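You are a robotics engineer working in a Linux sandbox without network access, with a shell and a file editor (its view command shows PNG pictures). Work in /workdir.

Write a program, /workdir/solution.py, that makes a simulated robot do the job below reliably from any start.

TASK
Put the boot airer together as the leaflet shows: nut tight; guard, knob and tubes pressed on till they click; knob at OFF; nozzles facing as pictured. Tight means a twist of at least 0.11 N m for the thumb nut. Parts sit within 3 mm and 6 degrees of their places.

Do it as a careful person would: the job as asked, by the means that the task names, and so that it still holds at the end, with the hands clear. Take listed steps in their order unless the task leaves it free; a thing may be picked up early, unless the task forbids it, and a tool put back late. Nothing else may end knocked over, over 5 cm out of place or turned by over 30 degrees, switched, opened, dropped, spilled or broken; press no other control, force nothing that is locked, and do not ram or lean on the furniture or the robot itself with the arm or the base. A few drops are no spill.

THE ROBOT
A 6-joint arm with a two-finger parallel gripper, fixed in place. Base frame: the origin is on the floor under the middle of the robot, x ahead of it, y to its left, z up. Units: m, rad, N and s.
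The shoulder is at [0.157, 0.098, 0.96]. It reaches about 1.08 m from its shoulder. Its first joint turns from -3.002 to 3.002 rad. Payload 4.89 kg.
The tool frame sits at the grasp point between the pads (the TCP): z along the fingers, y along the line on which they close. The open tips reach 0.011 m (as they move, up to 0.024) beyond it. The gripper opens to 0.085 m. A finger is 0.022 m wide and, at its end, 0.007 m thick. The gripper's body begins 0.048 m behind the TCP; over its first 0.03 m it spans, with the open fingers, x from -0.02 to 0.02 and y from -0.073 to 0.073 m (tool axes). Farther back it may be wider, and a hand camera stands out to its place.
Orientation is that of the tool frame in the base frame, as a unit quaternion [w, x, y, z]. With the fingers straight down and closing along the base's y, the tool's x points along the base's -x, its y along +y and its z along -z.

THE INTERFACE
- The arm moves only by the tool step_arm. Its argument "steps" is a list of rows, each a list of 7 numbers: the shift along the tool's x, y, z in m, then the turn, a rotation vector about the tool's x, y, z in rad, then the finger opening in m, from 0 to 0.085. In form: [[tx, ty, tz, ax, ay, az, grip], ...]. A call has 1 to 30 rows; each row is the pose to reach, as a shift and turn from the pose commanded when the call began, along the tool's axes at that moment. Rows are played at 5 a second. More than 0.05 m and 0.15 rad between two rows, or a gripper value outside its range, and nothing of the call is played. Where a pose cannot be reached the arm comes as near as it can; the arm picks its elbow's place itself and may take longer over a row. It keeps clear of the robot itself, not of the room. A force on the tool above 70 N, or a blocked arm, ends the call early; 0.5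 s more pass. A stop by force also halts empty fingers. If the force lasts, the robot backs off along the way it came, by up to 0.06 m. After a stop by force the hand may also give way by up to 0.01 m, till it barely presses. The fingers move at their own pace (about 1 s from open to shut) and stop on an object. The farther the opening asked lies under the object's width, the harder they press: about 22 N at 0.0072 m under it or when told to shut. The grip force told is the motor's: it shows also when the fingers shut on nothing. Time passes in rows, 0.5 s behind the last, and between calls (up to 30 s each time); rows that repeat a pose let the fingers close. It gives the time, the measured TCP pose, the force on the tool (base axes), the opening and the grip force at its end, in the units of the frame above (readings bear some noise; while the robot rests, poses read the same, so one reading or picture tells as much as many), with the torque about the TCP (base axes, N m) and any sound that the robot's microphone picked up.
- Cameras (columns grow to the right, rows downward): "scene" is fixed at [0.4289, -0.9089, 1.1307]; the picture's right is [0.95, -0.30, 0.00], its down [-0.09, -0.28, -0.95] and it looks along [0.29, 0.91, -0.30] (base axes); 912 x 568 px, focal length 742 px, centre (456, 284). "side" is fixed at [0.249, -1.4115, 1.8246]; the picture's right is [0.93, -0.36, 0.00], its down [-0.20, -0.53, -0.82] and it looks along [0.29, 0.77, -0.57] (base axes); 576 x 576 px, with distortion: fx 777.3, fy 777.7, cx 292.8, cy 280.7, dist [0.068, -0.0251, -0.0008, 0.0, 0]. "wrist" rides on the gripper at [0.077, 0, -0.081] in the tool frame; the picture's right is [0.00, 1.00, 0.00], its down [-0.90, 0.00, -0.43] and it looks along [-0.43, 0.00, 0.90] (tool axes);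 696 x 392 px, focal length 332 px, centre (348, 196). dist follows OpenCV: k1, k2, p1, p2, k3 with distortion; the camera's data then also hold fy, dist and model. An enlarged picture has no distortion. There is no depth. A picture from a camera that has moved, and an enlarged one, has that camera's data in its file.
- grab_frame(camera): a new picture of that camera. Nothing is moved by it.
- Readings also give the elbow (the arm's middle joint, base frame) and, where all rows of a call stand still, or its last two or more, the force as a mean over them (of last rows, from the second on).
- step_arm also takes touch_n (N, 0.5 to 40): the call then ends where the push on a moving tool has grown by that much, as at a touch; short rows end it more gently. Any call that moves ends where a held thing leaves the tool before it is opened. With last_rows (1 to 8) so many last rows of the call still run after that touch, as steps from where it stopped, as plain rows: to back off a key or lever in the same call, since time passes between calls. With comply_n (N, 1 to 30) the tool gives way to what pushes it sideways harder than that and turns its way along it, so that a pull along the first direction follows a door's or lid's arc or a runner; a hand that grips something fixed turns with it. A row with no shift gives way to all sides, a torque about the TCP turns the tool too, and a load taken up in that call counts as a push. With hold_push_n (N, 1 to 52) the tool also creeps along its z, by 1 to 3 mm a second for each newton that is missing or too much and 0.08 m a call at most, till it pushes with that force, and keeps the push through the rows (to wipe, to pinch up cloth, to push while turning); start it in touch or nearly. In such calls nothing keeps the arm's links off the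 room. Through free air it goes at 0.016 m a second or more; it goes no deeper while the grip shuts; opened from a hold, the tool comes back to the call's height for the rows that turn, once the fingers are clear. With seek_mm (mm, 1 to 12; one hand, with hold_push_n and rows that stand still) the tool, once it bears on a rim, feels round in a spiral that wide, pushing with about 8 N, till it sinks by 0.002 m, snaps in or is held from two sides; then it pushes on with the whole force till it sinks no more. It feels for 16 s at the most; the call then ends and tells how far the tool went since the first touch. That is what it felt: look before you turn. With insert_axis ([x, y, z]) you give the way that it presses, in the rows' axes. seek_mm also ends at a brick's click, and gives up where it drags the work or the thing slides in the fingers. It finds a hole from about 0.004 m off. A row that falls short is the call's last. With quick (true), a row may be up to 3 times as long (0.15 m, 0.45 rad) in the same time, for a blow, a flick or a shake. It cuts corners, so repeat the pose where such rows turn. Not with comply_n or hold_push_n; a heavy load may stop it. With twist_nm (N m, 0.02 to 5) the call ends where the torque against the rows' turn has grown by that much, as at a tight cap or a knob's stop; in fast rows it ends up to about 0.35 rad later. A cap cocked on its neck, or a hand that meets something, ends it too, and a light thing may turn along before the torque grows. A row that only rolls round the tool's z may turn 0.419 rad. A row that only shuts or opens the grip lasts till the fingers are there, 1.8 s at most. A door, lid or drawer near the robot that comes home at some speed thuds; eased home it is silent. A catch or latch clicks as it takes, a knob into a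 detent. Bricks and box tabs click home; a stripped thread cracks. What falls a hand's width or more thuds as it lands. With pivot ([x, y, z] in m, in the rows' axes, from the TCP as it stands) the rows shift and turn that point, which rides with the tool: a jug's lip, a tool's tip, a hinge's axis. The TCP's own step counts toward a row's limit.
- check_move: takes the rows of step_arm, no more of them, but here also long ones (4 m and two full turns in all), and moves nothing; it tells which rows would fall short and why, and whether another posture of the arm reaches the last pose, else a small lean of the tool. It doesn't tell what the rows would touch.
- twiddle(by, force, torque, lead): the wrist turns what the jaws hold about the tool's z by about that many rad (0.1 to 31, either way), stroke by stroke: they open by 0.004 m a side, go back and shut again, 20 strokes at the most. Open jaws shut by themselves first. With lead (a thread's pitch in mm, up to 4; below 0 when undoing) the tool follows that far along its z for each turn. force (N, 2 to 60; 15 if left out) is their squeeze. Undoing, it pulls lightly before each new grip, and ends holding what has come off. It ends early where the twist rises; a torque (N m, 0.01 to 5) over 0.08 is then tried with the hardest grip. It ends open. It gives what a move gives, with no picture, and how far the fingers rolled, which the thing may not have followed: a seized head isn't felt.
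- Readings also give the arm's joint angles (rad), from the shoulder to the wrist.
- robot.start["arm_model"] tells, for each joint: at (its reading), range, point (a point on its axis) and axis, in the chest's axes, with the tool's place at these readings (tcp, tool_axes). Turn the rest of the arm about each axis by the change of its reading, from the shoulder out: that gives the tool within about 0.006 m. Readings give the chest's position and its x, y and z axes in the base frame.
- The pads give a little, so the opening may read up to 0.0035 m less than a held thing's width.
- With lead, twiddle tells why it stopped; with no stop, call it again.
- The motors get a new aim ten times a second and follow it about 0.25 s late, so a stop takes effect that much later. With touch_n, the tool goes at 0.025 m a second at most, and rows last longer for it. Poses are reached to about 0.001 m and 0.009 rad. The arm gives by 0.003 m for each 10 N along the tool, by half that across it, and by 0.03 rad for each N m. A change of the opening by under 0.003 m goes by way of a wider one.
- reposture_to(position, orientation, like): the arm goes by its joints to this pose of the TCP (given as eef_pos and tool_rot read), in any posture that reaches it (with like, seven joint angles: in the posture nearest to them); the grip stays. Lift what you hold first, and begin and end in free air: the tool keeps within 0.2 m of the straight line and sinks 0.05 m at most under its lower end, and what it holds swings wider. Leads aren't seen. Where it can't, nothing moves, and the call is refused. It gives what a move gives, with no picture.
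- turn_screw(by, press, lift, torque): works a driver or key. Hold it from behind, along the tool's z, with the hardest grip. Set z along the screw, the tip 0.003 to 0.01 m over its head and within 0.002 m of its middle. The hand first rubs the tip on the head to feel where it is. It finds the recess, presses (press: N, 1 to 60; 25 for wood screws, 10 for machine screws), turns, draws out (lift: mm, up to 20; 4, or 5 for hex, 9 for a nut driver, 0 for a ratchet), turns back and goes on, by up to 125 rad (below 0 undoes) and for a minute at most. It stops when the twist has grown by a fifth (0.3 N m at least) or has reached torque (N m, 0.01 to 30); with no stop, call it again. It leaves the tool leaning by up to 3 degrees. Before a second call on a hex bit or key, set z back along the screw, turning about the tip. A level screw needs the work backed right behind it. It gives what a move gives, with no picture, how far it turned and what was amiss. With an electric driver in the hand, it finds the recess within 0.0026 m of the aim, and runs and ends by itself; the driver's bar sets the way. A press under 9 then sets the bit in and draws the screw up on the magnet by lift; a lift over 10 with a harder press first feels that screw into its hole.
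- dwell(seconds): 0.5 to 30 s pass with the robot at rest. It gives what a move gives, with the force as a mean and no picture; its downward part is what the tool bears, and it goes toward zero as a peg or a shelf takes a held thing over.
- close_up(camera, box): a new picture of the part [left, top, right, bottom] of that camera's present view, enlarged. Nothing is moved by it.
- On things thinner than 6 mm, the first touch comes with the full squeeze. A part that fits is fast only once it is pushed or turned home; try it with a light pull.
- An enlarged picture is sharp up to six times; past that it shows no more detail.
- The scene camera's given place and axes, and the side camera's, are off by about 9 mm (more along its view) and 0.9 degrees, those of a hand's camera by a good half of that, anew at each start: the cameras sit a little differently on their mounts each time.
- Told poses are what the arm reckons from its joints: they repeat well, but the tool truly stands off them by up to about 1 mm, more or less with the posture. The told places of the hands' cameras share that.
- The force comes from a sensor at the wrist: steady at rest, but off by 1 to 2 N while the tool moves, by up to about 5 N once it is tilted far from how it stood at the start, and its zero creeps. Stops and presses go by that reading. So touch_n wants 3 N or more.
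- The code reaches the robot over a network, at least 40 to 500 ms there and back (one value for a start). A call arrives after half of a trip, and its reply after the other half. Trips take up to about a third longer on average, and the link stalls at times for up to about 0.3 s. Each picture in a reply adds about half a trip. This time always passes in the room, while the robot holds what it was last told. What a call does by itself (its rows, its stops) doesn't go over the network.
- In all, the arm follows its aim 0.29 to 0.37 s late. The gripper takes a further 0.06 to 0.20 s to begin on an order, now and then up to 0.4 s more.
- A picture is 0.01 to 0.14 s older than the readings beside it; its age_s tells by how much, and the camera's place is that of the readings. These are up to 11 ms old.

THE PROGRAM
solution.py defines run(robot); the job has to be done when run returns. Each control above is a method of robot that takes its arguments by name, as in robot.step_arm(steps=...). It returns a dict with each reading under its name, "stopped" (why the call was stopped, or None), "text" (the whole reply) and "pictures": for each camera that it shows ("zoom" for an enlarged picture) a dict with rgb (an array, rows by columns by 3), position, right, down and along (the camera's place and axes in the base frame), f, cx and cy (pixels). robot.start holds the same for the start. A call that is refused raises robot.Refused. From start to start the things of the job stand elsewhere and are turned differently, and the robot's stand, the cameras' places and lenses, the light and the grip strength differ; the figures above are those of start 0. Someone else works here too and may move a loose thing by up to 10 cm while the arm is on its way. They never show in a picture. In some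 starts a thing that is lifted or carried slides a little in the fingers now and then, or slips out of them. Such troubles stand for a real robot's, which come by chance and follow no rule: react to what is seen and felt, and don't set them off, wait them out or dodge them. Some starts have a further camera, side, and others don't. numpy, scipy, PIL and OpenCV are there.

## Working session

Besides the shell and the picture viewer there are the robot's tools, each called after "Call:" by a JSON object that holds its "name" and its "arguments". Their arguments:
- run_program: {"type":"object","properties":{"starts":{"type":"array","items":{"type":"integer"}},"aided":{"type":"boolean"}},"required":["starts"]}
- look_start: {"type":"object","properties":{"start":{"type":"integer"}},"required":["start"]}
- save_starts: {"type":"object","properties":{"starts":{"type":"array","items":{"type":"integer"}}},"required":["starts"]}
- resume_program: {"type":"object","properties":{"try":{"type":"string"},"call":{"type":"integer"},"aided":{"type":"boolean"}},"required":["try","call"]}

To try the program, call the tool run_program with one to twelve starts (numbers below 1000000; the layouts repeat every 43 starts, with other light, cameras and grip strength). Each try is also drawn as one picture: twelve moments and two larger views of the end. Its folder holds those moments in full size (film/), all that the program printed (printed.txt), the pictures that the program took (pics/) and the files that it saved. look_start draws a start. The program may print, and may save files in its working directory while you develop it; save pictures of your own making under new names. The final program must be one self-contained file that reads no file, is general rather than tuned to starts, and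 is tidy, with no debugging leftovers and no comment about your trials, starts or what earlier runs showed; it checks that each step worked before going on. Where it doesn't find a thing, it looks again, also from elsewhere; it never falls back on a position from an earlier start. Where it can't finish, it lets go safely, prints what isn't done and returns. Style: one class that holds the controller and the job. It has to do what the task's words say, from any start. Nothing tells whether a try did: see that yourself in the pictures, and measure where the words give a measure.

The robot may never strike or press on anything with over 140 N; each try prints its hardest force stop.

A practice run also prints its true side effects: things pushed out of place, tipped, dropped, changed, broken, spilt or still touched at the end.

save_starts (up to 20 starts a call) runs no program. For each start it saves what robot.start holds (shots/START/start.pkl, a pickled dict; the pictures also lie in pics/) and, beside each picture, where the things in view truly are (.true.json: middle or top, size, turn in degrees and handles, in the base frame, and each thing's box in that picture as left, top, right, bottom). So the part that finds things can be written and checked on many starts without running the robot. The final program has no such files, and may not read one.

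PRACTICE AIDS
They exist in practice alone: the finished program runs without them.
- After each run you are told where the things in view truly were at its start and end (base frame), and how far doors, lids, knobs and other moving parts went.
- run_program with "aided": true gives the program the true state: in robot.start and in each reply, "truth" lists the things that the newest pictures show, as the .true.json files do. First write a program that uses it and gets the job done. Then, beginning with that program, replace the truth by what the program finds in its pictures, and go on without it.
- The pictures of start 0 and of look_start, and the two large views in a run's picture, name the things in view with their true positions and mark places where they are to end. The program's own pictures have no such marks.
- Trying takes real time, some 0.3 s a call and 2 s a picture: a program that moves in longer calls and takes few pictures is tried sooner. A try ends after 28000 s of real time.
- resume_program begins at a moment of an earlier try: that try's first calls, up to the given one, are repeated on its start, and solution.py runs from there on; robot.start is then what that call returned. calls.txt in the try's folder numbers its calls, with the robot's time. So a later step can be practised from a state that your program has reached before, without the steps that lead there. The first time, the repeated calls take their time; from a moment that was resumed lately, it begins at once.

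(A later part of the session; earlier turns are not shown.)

Call:
{"name": "run_program", "arguments": {"starts": [42,203,219,268,317,365,413,463,510,556,566,615], "aided": false}}

```text
start 42: the program ran to its end; ended at 1765 s after 659 calls; force stops 0; side effects: bd tube3 on the floor; picture: runs/041_start42/film.png
truly, at the start (base frame, m): heater base middle [0.725, 0.085, 0.793], turned -90.0 degrees; fan wheel middle [0.702, 0.46, 0.759], turned -3.0 degrees; air filter middle [0.579, 0.27, 0.758], turned -17.0 degrees; seal ring middle [0.513, 0.395, 0.761], turned -90.0 degrees; boot nozzle middle [0.772, 0.284, 0.779], turned -90.0 degrees; drip collar middle [0.572, 0.568, 0.748], turned 147.0 degrees; seal ring middle [0.513, -0.225, 0.761], turned -90.0 degrees; boot nozzle middle [0.62, -0.282, 0.779], turned 179.0 degrees; drip collar middle [0.7, -0.358, 0.758], turned -116.0 degrees; seal ring middle [0.513, 0.32, 0.761], turned -90.0 degrees; mitten nozzle middle [0.702, 0.346, 0.789], turned -109.0 degrees; seal ring middle [0.513, -0.15, 0.761], turned -90.0 degrees; mitten nozzle middle [0.581, -0.136, 0.789], turned -27.0 degrees; thumb nut middle [0.539, 0.469, 0.755], turned -51.0 degrees; fan guard middle [0.505, 0.143, 0.775], turned -74.0 degrees; timer knob middle [0.502, -0.376, 0.755], turned -134.0 degrees
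truly, at the end (base frame, m): heater base middle [0.725, 0.085, 0.793], turned -90.0 degrees; fan wheel middle [0.685, 0.125, 0.819], turned 0.0 degrees; air filter middle [0.685, 0.124, 0.855], turned -13.0 degrees; seal ring middle [0.774, 0.024, 0.807], turned -88.0 degrees; boot nozzle middle [0.772, 0.284, 0.779], turned -90.0 degrees; drip collar middle [0.572, 0.568, 0.748], turned 147.0 degrees; seal ring middle [0.774, 0.148, 0.807], turned -88.0 degrees; boot nozzle middle [0.62, -0.282, 0.779], turned 179.0 degrees; drip collar middle [0.7, -0.358, 0.758], turned -116.0 degrees; seal ring middle [0.704, 0.213, 0.807], turned -90.0 degrees; mitten nozzle middle [0.702, 0.346, 0.789], turned -109.0 degrees; seal ring middle [0.704, -0.043, 0.807], turned -90.0 degrees; mitten nozzle middle [0.581, -0.136, 0.789], turned -27.0 degrees; thumb nut middle [0.685, 0.125, 0.834], turned -44.0 degrees; fan guard middle [0.685, 0.125, 0.829], turned -75.0 degrees; timer knob middle [0.679, 0.033, 0.813], turned -90.0 degrees
Trying again: a move ended early (stopped in row 12: the held thing left the tool; the commanded pose is now the measured one).
Trying again: a move ended early (stopped in row 7: the held thing left the tool; the commanded pose is now the measured one).
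Trying again: the short tube is not where it was.
Trying again: the short tube is not where it was.
Trying again: the short tube is not where it was.
Trying again: the short tube is not where it was.
Trying again: a short tube was not found.
Trying again: a short tube was not found.
Trying again: a short tube was not found.
Trying again: the short tube is not where it was.
Trying again: the short tube is not where it was.
Trying again: the short tube is not where it was.
Trying again: the short tube is not where it was.
Trying again: the short tube is not where it was.
Trying again: a short tube was not found.
Trying again: the short tube could not be gripped where it lay.
Trying again: the short tube is not where it was.
Trying again: a short tube was not found.
Stopped: the short tube could not be fitted.
Not fitted: 1 short tube, 2 long tube, 2 drip collar, 2 mitten nozzle, 2 boot nozzle.

start 203: the program ran to its end; ended at 876 s after 374 calls; force stops 0; side effects: none; picture: runs/041_start203/film.png
truly, at the start (base frame, m): heater base middle [0.795, 0.09, 0.793], turned 89.0 degrees; fan wheel middle [0.61, 0.202, 0.759], turned -81.0 degrees; air filter middle [0.651, -0.173, 0.758], turned 2.0 degrees; seal ring middle [0.563, 0.345, 0.761], turned -90.0 degrees; boot nozzle middle [0.649, 0.137, 0.779], turned -78.0 degrees; drip collar middle [0.614, 0.523, 0.748], turned 134.0 degrees; seal ring middle [0.563, -0.275, 0.761], turned -90.0 degrees; boot nozzle middle [0.832, -0.36, 0.779], turned 93.0 degrees; drip collar middle [0.779, -0.176, 0.758], turned -18.0 degrees; seal ring middle [0.563, 0.27, 0.761], turned -90.0 degrees; mitten nozzle middle [0.779, 0.435, 0.789], turned -6.0 degrees; seal ring middle [0.563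, -0.2, 0.761], turned -90.0 degrees; mitten nozzle middle [0.745, -0.392, 0.789], turned -60.0 degrees; thumb nut middle [0.715, 0.437, 0.755], turned -158.0 degrees; fan guard middle [0.545, 0.071, 0.775], turned -142.0 degrees; timer knob middle [0.653, -0.065, 0.759], turned -6.0 degrees
truly, at the end (base frame, m): heater base middle [0.795, 0.09, 0.793], turned 89.0 degrees; fan wheel middle [0.835, 0.05, 0.819], turned -61.0 degrees; air filter middle [0.835, 0.05, 0.855], turned 1.0 degrees; seal ring middle [0.744, 0.03, 0.807], turned -91.0 degrees; boot nozzle middle [0.76, 0.153, 0.946], turned 90.0 degrees; drip collar middle [0.747, 0.153, 0.818], turned -164.0 degrees; seal ring middle [0.814, -0.037, 0.807], turned -93.0 degrees; boot nozzle middle [0.758, 0.028, 0.946], turned 89.0 degrees; drip collar middle [0.745, 0.029, 0.818], turned -15.0 degrees; seal ring middle [0.746, 0.153, 0.807], turned -87.0 degrees; mitten nozzle middle [0.813, -0.038, 0.911], turned 90.0 degrees; seal ring middle [0.816, 0.219, 0.807], turned -91.0 degrees; mitten nozzle middle [0.817, 0.218, 0.911], turned 89.0 degrees; thumb nut middle [0.835, 0.05, 0.834], turned -154.0 degrees; fan guard middle [0.835, 0.05, 0.829], turned -142.0 degrees; timer knob middle [0.842, 0.142, 0.813], turned 89.0 degrees
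The boot airer is assembled.

start 219: the program ran to its end; ended at 897 s after 405 calls; force stops 0; side effects: none; picture: runs/041_start219/film.png
truly, at the start (base frame, m): heater base middle [0.734, 0.107, 0.793], turned -90.0 degrees; fan wheel middle [0.558, 0.046, 0.759], turned -169.0 degrees; air filter middle [0.479, 0.033, 0.758], turned -66.0 degrees; seal ring middle [0.519, 0.415, 0.761], turned -90.0 degrees; boot nozzle middle [0.668, 0.452, 0.779], turned -18.0 degrees; drip collar middle [0.536, 0.578, 0.754], turned 55.0 degrees; seal ring middle [0.525, -0.205, 0.761], turned -90.0 degrees; boot nozzle middle [0.664, -0.226, 0.779], turned -113.0 degrees; drip collar middle [0.549, -0.309, 0.758], turned -166.0 degrees; seal ring middle [0.52, 0.34, 0.761], turned -90.0 degrees; mitten nozzle middle [0.485, 0.465, 0.789], turned 0.0 degrees; seal ring middle [0.524, -0.13, 0.761], turned -90.0 degrees; mitten nozzle middle [0.755, -0.102, 0.789], turned 90.0 degrees; thumb nut middle [0.485, 0.285, 0.755], turned 88.0 degrees; fan guard middle [0.49, 0.179, 0.775], turned 20.0 degrees; timer knob middle [0.566, 0.118, 0.759], turned 67.0 degrees
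truly, at the end (base frame, m): heater base middle [0.734, 0.107, 0.793], turned -90.0 degrees; fan wheel middle [0.693, 0.147, 0.819], turned -164.0 degrees; air filter middle [0.694, 0.146, 0.855], turned -66.0 degrees; seal ring middle [0.714, -0.02, 0.807], turned -59.0 degrees; boot nozzle middle [0.771, 0.045, 0.946], turned -89.0 degrees; drip collar middle [0.784, 0.045, 0.818], turned 142.0 degrees; seal ring middle [0.783, 0.17, 0.807], turned -89.0 degrees; boot nozzle middle [0.77, 0.17, 0.946], turned -90.0 degrees; drip collar middle [0.784, 0.17, 0.818], turned -163.0 degrees; seal ring middle [0.784, 0.046, 0.807], turned -89.0 degrees; mitten nozzle middle [0.712, 0.235, 0.911], turned -90.0 degrees; seal ring middle [0.713, 0.236, 0.807], turned -91.0 degrees; mitten nozzle middle [0.715, -0.021, 0.911], turned -89.0 degrees; thumb nut middle [0.693, 0.147, 0.834], turned 68.0 degrees; fan guard middle [0.693, 0.147, 0.829], turned 20.0 degrees; timer knob middle [0.688, 0.055, 0.813], turned -90.0 degrees
Trying again: the thumb nut was missed.
The boot airer is assembled.

start 268: the program ran to its end; ended at 907 s after 414 calls; force stops 0; side effects: none; picture: runs/041_start268/film.png
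truly, at the start (base frame, m): heater base middle [0.625, 0.085, 0.793], turned -90.0 degrees; fan wheel middle [0.582, 0.495, 0.759], turned 173.0 degrees; air filter middle [0.475, 0.118, 0.758], turned 18.0 degrees; seal ring middle [0.413, 0.395, 0.761], turned -90.0 degrees; boot nozzle middle [0.387, 0.481, 0.779], turned 75.0 degrees; drip collar middle [0.414, 0.562, 0.753], turned 121.0 degrees; seal ring middle [0.413, -0.225, 0.761], turned -90.0 degrees; boot nozzle middle [0.622, -0.328, 0.779], turned 42.0 degrees; drip collar middle [0.538, -0.343, 0.758], turned -3.0 degrees; seal ring middle [0.413, 0.32, 0.761], turned -90.0 degrees; mitten nozzle middle [0.418, 0.213, 0.789], turned -95.0 degrees; seal ring middle [0.413, -0.15, 0.761], turned -90.0 degrees; mitten nozzle middle [0.493, -0.162, 0.789], turned -149.0 degrees; thumb nut middle [0.649, 0.453, 0.755], turned 71.0 degrees; fan guard middle [0.379, 0.127, 0.775], turned 50.0 degrees; timer knob middle [0.383, -0.033, 0.759], turned -63.0 degrees
truly, at the end (base frame, m): heater base middle [0.625, 0.085, 0.793], turned -90.0 degrees; fan wheel middle [0.585, 0.125, 0.819], turned 179.0 degrees; air filter middle [0.586, 0.125, 0.855], turned 2.0 degrees; seal ring middle [0.605, -0.043, 0.807], turned -119.0 degrees; boot nozzle middle [0.661, 0.147, 0.946], turned -90.0 degrees; drip collar middle [0.675, 0.023, 0.818], turned 24.0 degrees; seal ring middle [0.605, 0.213, 0.807], turned -90.0 degrees; boot nozzle middle [0.661, 0.023, 0.946], turned -89.0 degrees; drip collar middle [0.675, 0.147, 0.818], turned -4.0 degrees; seal ring middle [0.675, 0.147, 0.807], turned -91.0 degrees; mitten nozzle middle [0.605, 0.213, 0.911], turned 90.0 degrees; seal ring middle [0.675,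 0.023, 0.807], turned -92.0 degrees; mitten nozzle middle [0.605, -0.043, 0.911], turned 89.0 degrees; thumb nut middle [0.585, 0.125, 0.834], turned 67.0 degrees; fan guard middle [0.585, 0.125, 0.829], turned 50.0 degrees; timer knob middle [0.579, 0.033, 0.813], turned -90.0 degrees
Trying again: a move ended early (stopped in row 16: the held thing left the tool; the commanded pose is now the measured one).
The boot airer is assembled.

start 317: the program ran to its end; ended at 855 s after 382 calls; force stops 0; side effects: none; picture: runs/041_start317/film.png
truly, at the start (base frame, m): heater base middle [0.675, 0.137, 0.793], turned -91.0 degrees; fan wheel middle [0.53, 0.274, 0.759], turned -91.0 degrees; air filter middle [0.433, -0.237, 0.758], turned 118.0 degrees; seal ring middle [0.469, 0.451, 0.761], turned -91.0 degrees; boot nozzle middle [0.583, 0.586, 0.779], turned 128.0 degrees; drip collar middle [0.446, 0.29, 0.758], turned -26.0 degrees; seal ring middle [0.457, -0.169, 0.761], turned -91.0 degrees; boot nozzle middle [0.448, -0.021, 0.779], turned -61.0 degrees; drip collar middle [0.68, -0.283, 0.758], turned -44.0 degrees; seal ring middle [0.467, 0.376, 0.761], turned -91.0 degrees; mitten nozzle middle [0.725, 0.497, 0.789], turned -9.0 degrees; seal ring middle [0.458, -0.094, 0.761], turned -91.0 degrees; mitten nozzle middle [0.621, -0.086, 0.789], turned 59.0 degrees; thumb nut middle [0.435, 0.198, 0.755], turned 95.0 degrees; fan guard middle [0.499, 0.195, 0.775], turned -91.0 degrees; timer knob middle [0.552, -0.309, 0.759], turned 22.0 degrees
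truly, at the end (base frame, m): heater base middle [0.674, 0.137, 0.793], turned -91.0 degrees; fan wheel middle [0.635, 0.178, 0.819], turned -107.0 degrees; air filter middle [0.636, 0.178, 0.855], turned 118.0 degrees; seal ring middle [0.656, 0.265, 0.807], turned -89.0 degrees; boot nozzle middle [0.709, 0.074, 0.946], turned -92.0 degrees; drip collar middle [0.723, 0.074, 0.818], turned -25.0 degrees; seal ring middle [0.725, 0.198, 0.807], turned -93.0 degrees; boot nozzle middle [0.712, 0.199, 0.946], turned -91.0 degrees; drip collar middle [0.726, 0.198, 0.818], turned -49.0 degrees; seal ring middle [0.723, 0.074, 0.807], turned -91.0 degrees; mitten nozzle middle [0.657, 0.265, 0.911], turned 89.0 degrees; seal ring middle [0.651, 0.01, 0.807], turned -62.0 degrees; mitten nozzle middle [0.652, 0.009, 0.911], turned 89.0 degrees; thumb nut middle [0.635, 0.177, 0.834], turned 111.0 degrees; fan guard middle [0.635, 0.177, 0.829], turned -107.0 degrees; timer knob middle [0.627, 0.086, 0.813], turned -91.0 degrees
The boot airer is assembled.

start 365: the program ran to its end; ended at 841 s after 397 calls; force stops 0; side effects: none; picture: runs/041_start365/film.png
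truly, at the start (base frame, m): heater base middle [0.725, -0.015, 0.793], turned -90.0 degrees; fan wheel middle [0.492, 0.401, 0.759], turned -76.0 degrees; air filter middle [0.572, -0.074, 0.758], turned 168.0 degrees; seal ring middle [0.513, 0.295, 0.761], turned -90.0 degrees; boot nozzle middle [0.659, 0.291, 0.779], turned -74.0 degrees; drip collar middle [0.62, 0.383, 0.758], turned -96.0 degrees; seal ring middle [0.513, -0.325, 0.761], turned -90.0 degrees; boot nozzle middle [0.549, -0.406, 0.779], turned -97.0 degrees; drip collar middle [0.76, -0.246, 0.758], turned 97.0 degrees; seal ring middle [0.513, 0.22, 0.761], turned -90.0 degrees; mitten nozzle middle [0.465, 0.003, 0.789], turned 91.0 degrees; seal ring middle [0.513, -0.25, 0.761], turned -90.0 degrees; mitten nozzle middle [0.62, -0.406, 0.789], turned -94.0 degrees; thumb nut middle [0.488, 0.076, 0.755], turned -57.0 degrees; fan guard middle [0.501, -0.163, 0.775], turned -33.0 degrees; timer knob middle [0.586, -0.14, 0.759], turned 63.0 degrees
truly, at the end (base frame, m): heater base middle [0.725, -0.015, 0.793], turned -90.0 degrees; air filter middle [0.686, 0.025, 0.855], turned 168.0 degrees; seal ring middle [0.775, 0.047, 0.807], turned -88.0 degrees; boot nozzle middle [0.761, -0.077, 0.946], turned -90.0 degrees; drip collar middle [0.775, -0.077, 0.818], turned -102.0 degrees; seal ring middle [0.705, -0.143, 0.807], turned -93.0 degrees; boot nozzle middle [0.761, 0.047, 0.946], turned -90.0 degrees; drip collar middle [0.775, 0.048, 0.818], turned 99.0 degrees; seal ring middle [0.775, -0.076, 0.807], turned -91.0 degrees; mitten nozzle middle [0.705, -0.143, 0.911], turned 90.0 degrees; seal ring middle [0.705, 0.113, 0.807], turned -97.0 degrees; mitten nozzle middle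 [0.705, 0.114, 0.911], turned 90.0 degrees; thumb nut middle [0.685, 0.025, 0.834], turned -61.0 degrees; fan guard middle [0.685, 0.025, 0.829], turned -33.0 degrees; timer knob middle [0.679, -0.067, 0.813], turned -91.0 degrees; long tube middle [0.775, -0.077, 0.873], turned -107.0 degrees
The boot airer is assembled.

start 413: the program ran to its end; ended at 1021 s after 444 calls; force stops 0; side effects: none; picture: runs/041_start413/film.png
truly, at the start (base frame, m): heater base middle [0.671, 0.033, 0.793], turned -90.0 degrees; fan wheel middle [0.525, 0.168, 0.759], turned -90.0 degrees; air filter middle [0.654, 0.267, 0.758], turned 169.0 degrees; seal ring middle [0.46, 0.343, 0.761], turned -90.0 degrees; boot nozzle middle [0.576, 0.305, 0.779], turned 87.0 degrees; drip collar middle [0.49, 0.481, 0.758], turned -113.0 degrees; seal ring middle [0.459, -0.277, 0.761], turned -90.0 degrees; boot nozzle middle [0.729, -0.203, 0.779], turned -116.0 degrees; drip collar middle [0.528, -0.153, 0.758], turned 100.0 degrees; seal ring middle [0.46, 0.268, 0.761], turned -90.0 degrees; mitten nozzle middle [0.68, 0.405, 0.789], turned 177.0 degrees; seal ring middle [0.459, -0.202, 0.761], turned -90.0 degrees; mitten nozzle middle [0.513, -0.444, 0.779], turned 124.0 degrees; thumb nut middle [0.452, 0.392, 0.755], turned 11.0 degrees; fan guard middle [0.459, 0.074, 0.775], turned 2.0 degrees; timer knob middle [0.45, -0.109, 0.759], turned -115.0 degrees
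truly, at the end (base frame, m): heater base middle [0.671, 0.033, 0.793], turned -90.0 degrees; fan wheel middle [0.631, 0.073, 0.819], turned -91.0 degrees; air filter middle [0.632, 0.073, 0.855], turned 168.0 degrees; seal ring middle [0.721, 0.095, 0.807], turned -90.0 degrees; boot nozzle middle [0.707, -0.03, 0.946], turned -90.0 degrees; drip collar middle [0.722, 0.094, 0.818], turned -110.0 degrees; seal ring middle [0.721, -0.029, 0.807], turned 151.0 degrees; boot nozzle middle [0.708, 0.095, 0.946], turned -90.0 degrees; drip collar middle [0.722, -0.029, 0.818], turned 103.0 degrees; seal ring middle [0.651, 0.162, 0.807], turned -151.0 degrees; mitten nozzle middle [0.652, 0.161, 0.911], turned -91.0 degrees; seal ring middle [0.651, -0.094, 0.807], turned -90.0 degrees; mitten nozzle middle [0.651, -0.095, 0.911], turned -90.0 degrees; thumb nut middle [0.631, 0.073, 0.834], turned 69.0 degrees; fan guard middle [0.631, 0.073, 0.829], turned 2.0 degrees; timer knob middle [0.625, -0.019, 0.813], turned -91.0 degrees
Trying again: the timer knob was missed.
Trying again: the seal ring clung to a finger.
The boot airer is assembled.

start 463: the program ran to its end; ended at 1012 s after 446 calls; force stops 0; side effects: none; picture: runs/041_start463/film.png
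truly, at the start (base frame, m): heater base middle [0.683, 0.095, 0.793], turned -90.0 degrees; fan wheel middle [0.415, 0.109, 0.757], turned 158.0 degrees; air filter middle [0.549, 0.32, 0.758], turned -133.0 degrees; seal ring middle [0.471, 0.406, 0.761], turned -90.0 degrees; boot nozzle middle [0.639, 0.437, 0.779], turned 1.0 degrees; drip collar middle [0.474, 0.542, 0.758], turned 124.0 degrees; seal ring middle [0.47, -0.214, 0.761], turned -90.0 degrees; boot nozzle middle [0.659, -0.313, 0.765], turned 174.0 degrees; drip collar middle [0.532, -0.365, 0.755], turned 24.0 degrees; seal ring middle [0.471, 0.331, 0.761], turned -90.0 degrees; mitten nozzle middle [0.786, 0.377, 0.789], turned 172.0 degrees; seal ring middle [0.47, -0.139, 0.761], turned -90.0 degrees; mitten nozzle middle [0.449, -0.427, 0.755], turned -17.0 degrees; thumb nut middle [0.428, 0.035, 0.755], turned -54.0 degrees; fan guard middle [0.513, 0.127, 0.775], turned 83.0 degrees; timer knob middle [0.755, -0.134, 0.759], turned -47.0 degrees
truly, at the end (base frame, m): heater base middle [0.683, 0.095, 0.793], turned -90.0 degrees; fan wheel middle [0.643, 0.136, 0.819], turned 134.0 degrees; air filter middle [0.643, 0.136, 0.855], turned -132.0 degrees; seal ring middle [0.732, 0.157, 0.807], turned -90.0 degrees; boot nozzle middle [0.719, 0.158, 0.946], turned -90.0 degrees; drip collar middle [0.733, 0.157, 0.818], turned 123.0 degrees; seal ring middle [0.662, -0.033, 0.807], turned -120.0 degrees; boot nozzle middle [0.718, 0.033, 0.946], turned -90.0 degrees; drip collar middle [0.732, 0.034, 0.818], turned 111.0 degrees; seal ring middle [0.663, 0.224, 0.807], turned -93.0 degrees; mitten nozzle middle [0.664, 0.223, 0.911], turned -90.0 degrees; seal ring middle [0.732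, 0.033, 0.807], turned -90.0 degrees; mitten nozzle middle [0.663, -0.032, 0.911], turned -90.0 degrees; thumb nut middle [0.643, 0.136, 0.834], turned -49.0 degrees; fan guard middle [0.643, 0.136, 0.829], turned 37.0 degrees; timer knob middle [0.637, 0.044, 0.813], turned -90.0 degrees
Trying again: the fan guard is not where it was.
The boot airer is assembled.

start 510: the program ran to its end; ended at 802 s after 412 calls; force stops 0; side effects: none; picture: runs/041_start510/film.png
truly, at the start (base frame, m): heater base middle [0.725, -0.015, 0.793], turned -90.0 degrees; fan wheel middle [0.71, 0.329, 0.759], turned -19.0 degrees; air filter middle [0.511, -0.061, 0.758], turned -148.0 degrees; seal ring middle [0.513, 0.295, 0.761], turned -90.0 degrees; boot nozzle middle [0.476, 0.051, 0.779], turned 123.0 degrees; drip collar middle [0.789, 0.344, 0.758], turned 167.0 degrees; seal ring middle [0.513, -0.325, 0.761], turned -90.0 degrees; boot nozzle middle [0.66, -0.393, 0.779], turned -43.0 degrees; drip collar middle [0.703, -0.284, 0.758], turned 7.0 degrees; seal ring middle [0.513, 0.22, 0.761], turned -90.0 degrees; mitten nozzle middle [0.649, 0.402, 0.789], turned -152.0 degrees; seal ring middle [0.513, -0.25, 0.761], turned -90.0 degrees; mitten nozzle middle [0.465, -0.161, 0.789], turned -32.0 degrees; thumb nut middle [0.809, 0.202, 0.755], turned -118.0 degrees; fan guard middle [0.582, 0.043, 0.775], turned 170.0 degrees; timer knob middle [0.771, -0.382, 0.759], turned -74.0 degrees
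truly, at the end (base frame, m): heater base middle [0.725, -0.015, 0.793], turned -90.0 degrees; fan wheel middle [0.684, 0.025, 0.819], turned -46.0 degrees; air filter middle [0.684, 0.025, 0.855], turned -146.0 degrees; seal ring middle [0.705, -0.143, 0.807], turned -125.0 degrees; boot nozzle middle [0.761, -0.077, 0.946], turned -90.0 degrees; drip collar middle [0.775, -0.077, 0.818], turned 153.0 degrees; seal ring middle [0.775, -0.076, 0.807], turned -91.0 degrees; boot nozzle middle [0.761, 0.048, 0.946], turned -90.0 degrees; drip collar middle [0.775, 0.048, 0.818], turned 9.0 degrees; seal ring middle [0.775, 0.047, 0.807], turned -91.0 degrees; mitten nozzle middle [0.705, 0.113, 0.911], turned 90.0 degrees; seal ring middle [0.705, 0.114, 0.807], turned -90.0 degrees; mitten nozzle middle [0.705, -0.143, 0.911], turned -89.0 degrees; thumb nut middle [0.685, 0.025, 0.834], turned -106.0 degrees; fan guard middle [0.685, 0.025, 0.829], turned 169.0 degrees; timer knob middle [0.679, -0.067, 0.813], turned -90.0 degrees
The boot airer is assembled.

start 556: the program ran to its end; ended at 834 s after 360 calls; force stops 0; side effects: none; picture: runs/041_start556/film.png
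truly, at the start (base frame, m): heater base middle [0.675, 0.185, 0.793], turned -90.0 degrees; fan wheel middle [0.424, 0.143, 0.759], turned -150.0 degrees; air filter middle [0.52, 0.127, 0.758], turned 15.0 degrees; seal ring middle [0.463, 0.495, 0.761], turned -90.0 degrees; boot nozzle middle [0.66, 0.618, 0.779], turned 111.0 degrees; drip collar middle [0.441, 0.612, 0.758], turned -129.0 degrees; seal ring middle [0.463, -0.125, 0.761], turned -90.0 degrees; boot nozzle middle [0.513, 0.064, 0.779], turned -88.0 degrees; drip collar middle [0.699, -0.23, 0.758], turned 93.0 degrees; seal ring middle [0.463, 0.42, 0.761], turned -90.0 degrees; mitten nozzle middle [0.802, 0.513, 0.779], turned -122.0 degrees; seal ring middle [0.463, -0.05, 0.761], turned -90.0 degrees; mitten nozzle middle [0.653, -0.069, 0.789], turned -84.0 degrees; thumb nut middle [0.43, 0.043, 0.755], turned -62.0 degrees; fan guard middle [0.498, 0.24, 0.775], turned -90.0 degrees; timer knob middle [0.404, -0.11, 0.755], turned -6.0 degrees
truly, at the end (base frame, m): heater base middle [0.675, 0.185, 0.793], turned -90.0 degrees; fan wheel middle [0.634, 0.225, 0.819], turned -151.0 degrees; air filter middle [0.635, 0.225, 0.855], turned -90.0 degrees; seal ring middle [0.725, 0.247, 0.807], turned -90.0 degrees; boot nozzle middle [0.711, 0.123, 0.946], turned -90.0 degrees; drip collar middle [0.725, 0.247, 0.818], turned -132.0 degrees; seal ring middle [0.654, 0.314, 0.807], turned -90.0 degrees; boot nozzle middle [0.711, 0.248, 0.946], turned -90.0 degrees; drip collar middle [0.725, 0.124, 0.818], turned 93.0 degrees; seal ring middle [0.725, 0.124, 0.807], turned -88.0 degrees; mitten nozzle middle [0.655, 0.314, 0.911], turned -89.0 degrees; seal ring middle [0.655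, 0.058, 0.807], turned -90.0 degrees; mitten nozzle middle [0.655, 0.057, 0.911], turned 91.0 degrees; fan guard middle [0.635, 0.225, 0.829], turned -90.0 degrees; timer knob middle [0.629, 0.133, 0.813], turned -90.0 degrees; long tube middle [0.725, 0.247, 0.873], turned -104.0 degrees
The boot airer is assembled.

start 566: the program ran to its end; ended at 1179 s after 392 calls; force stops 0; side effects: none; picture: runs/041_start566/film.png
truly, at the start (base frame, m): heater base middle [0.727, 0.19, 0.793], turned -90.0 degrees; fan wheel middle [0.594, 0.434, 0.759], turned 0.0 degrees; air filter middle [0.524, 0.026, 0.758], turned -99.0 degrees; seal ring middle [0.514, 0.499, 0.761], turned -90.0 degrees; boot nozzle middle [0.686, 0.413, 0.779], turned 174.0 degrees; drip collar middle [0.693, 0.622, 0.758], turned -167.0 degrees; seal ring middle [0.516, -0.121, 0.761], turned -90.0 degrees; boot nozzle middle [0.832, -0.18, 0.779], turned -28.0 degrees; drip collar middle [0.51, -0.279, 0.754], turned -4.0 degrees; seal ring middle [0.514, 0.424, 0.761], turned -90.0 degrees; mitten nozzle middle [0.577, 0.657, 0.779], turned 110.0 degrees; seal ring middle [0.516, -0.046, 0.761], turned -90.0 degrees; mitten nozzle middle [0.696, -0.066, 0.789], turned 109.0 degrees; thumb nut middle [0.466, 0.46, 0.755], turned -66.0 degrees; fan guard middle [0.566, 0.153, 0.775], turned -118.0 degrees; timer knob middle [0.672, -0.187, 0.759], turned -36.0 degrees
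truly, at the end (base frame, m): heater base middle [0.727, 0.19, 0.793], turned -90.0 degrees; fan wheel middle [0.687, 0.23, 0.819], turned 0.0 degrees; air filter middle [0.524, 0.026, 0.758], turned -99.0 degrees; seal ring middle [0.514, 0.499, 0.761], turned -90.0 degrees; boot nozzle middle [0.686, 0.413, 0.779], turned 174.0 degrees; drip collar middle [0.693, 0.622, 0.758], turned -167.0 degrees; seal ring middle [0.516, -0.121, 0.761], turned -90.0 degrees; boot nozzle middle [0.832, -0.18, 0.779], turned -28.0 degrees; drip collar middle [0.51, -0.279, 0.754], turned -4.0 degrees; seal ring middle [0.514, 0.424, 0.761], turned -90.0 degrees; mitten nozzle middle [0.577, 0.657, 0.779], turned 110.0 degrees; seal ring middle [0.516, -0.046, 0.761], turned -90.0 degrees; mitten nozzle middle [0.696, -0.066, 0.789], turned 109.0 degrees; thumb nut middle [0.687, 0.23, 0.834], turned -64.0 degrees; fan guard middle [0.566, 0.153, 0.775], turned -118.0 degrees; timer knob middle [0.672, -0.187, 0.759], turned -36.0 degrees
Trying again: a fan guard was not found.
Trying again: the fan guard is not where it was.
Trying again: the fan guard is not where it was.
Trying again: the fan guard is not where it was.
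Trying again: the fan guard is not where it was.
Trying again: the fan guard is not where it was.
Trying again: the fan guard is not where it was.
Trying again: the fan guard is not where it was.
Trying again: the fan guard is not where it was.
Trying again: the fan guard is not where it was.
Trying again: the fan guard is not where it was.
Trying again: the fan guard is not where it was.
Trying again: the fan guard is not where it was.
Trying again: the fan guard is not where it was.
Trying again: the fan guard is not where it was.
Stopped: the fan guard could not be fitted.
Not fitted: 1 fan guard, 1 timer knob, 1 air filter, 4 seal ring, 2 short tube, 2 long tube, 2 drip collar, 2 mitten nozzle, 2 boot nozzle.

start 615: the program ran to its end; ended at 788 s after 367 calls; force stops 0; side effects: none; picture: runs/041_start615/film.png
truly, at the start (base frame, m): heater base middle [0.775, 0.035, 0.793], turned -90.0 degrees; fan wheel middle [0.566, 0.079, 0.759], turned 173.0 degrees; air filter middle [0.621, -0.056, 0.758], turned 51.0 degrees; seal ring middle [0.563, 0.345, 0.761], turned -90.0 degrees; boot nozzle middle [0.741, 0.34, 0.779], turned -5.0 degrees; drip collar middle [0.587, 0.492, 0.756], turned -120.0 degrees; seal ring middle [0.563, -0.275, 0.761], turned -90.0 degrees; boot nozzle middle [0.646, -0.223, 0.779], turned 126.0 degrees; drip collar middle [0.563, -0.446, 0.748], turned 113.0 degrees; seal ring middle [0.563, 0.27, 0.761], turned -90.0 degrees; mitten nozzle middle [0.831, 0.364, 0.789], turned 39.0 degrees; seal ring middle [0.563, -0.2, 0.761], turned -90.0 degrees; mitten nozzle middle [0.752, -0.35, 0.789], turned 155.0 degrees; thumb nut middle [0.502, 0.396, 0.75], turned 126.0 degrees; fan guard middle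 [0.524, -0.105, 0.775], turned 164.0 degrees; timer knob middle [0.616, 0.21, 0.759], turned 48.0 degrees
truly, at the end (base frame, m): heater base middle [0.775, 0.035, 0.793], turned -90.0 degrees; fan wheel middle [0.735, 0.075, 0.819], turned 163.0 degrees; air filter middle [0.736, 0.075, 0.855], turned 51.0 degrees; seal ring middle [0.825, 0.097, 0.807], turned -89.0 degrees; boot nozzle middle [0.811, 0.097, 0.946], turned -90.0 degrees; drip collar middle [0.825, -0.028, 0.818], turned 147.0 degrees; seal ring middle [0.755, -0.092, 0.807], turned -91.0 degrees; boot nozzle middle [0.811, -0.027, 0.946], turned -90.0 degrees; drip collar middle [0.825, 0.098, 0.818], turned -165.0 degrees; seal ring middle [0.825, -0.027, 0.807], turned -90.0 degrees; mitten nozzle middle [0.755, -0.093, 0.911], turned -90.0 degrees; seal ring middle [0.755, 0.163, 0.807], turned -97.0 degrees; mitten nozzle middle [0.755, 0.163, 0.911], turned 90.0 degrees; thumb nut middle [0.735, 0.075, 0.834], turned 164.0 degrees; fan guard middle [0.735, 0.075, 0.829], turned 164.0 degrees; timer knob middle [0.729, -0.017, 0.813], turned -89.0 degrees
The boot airer is assembled.
```

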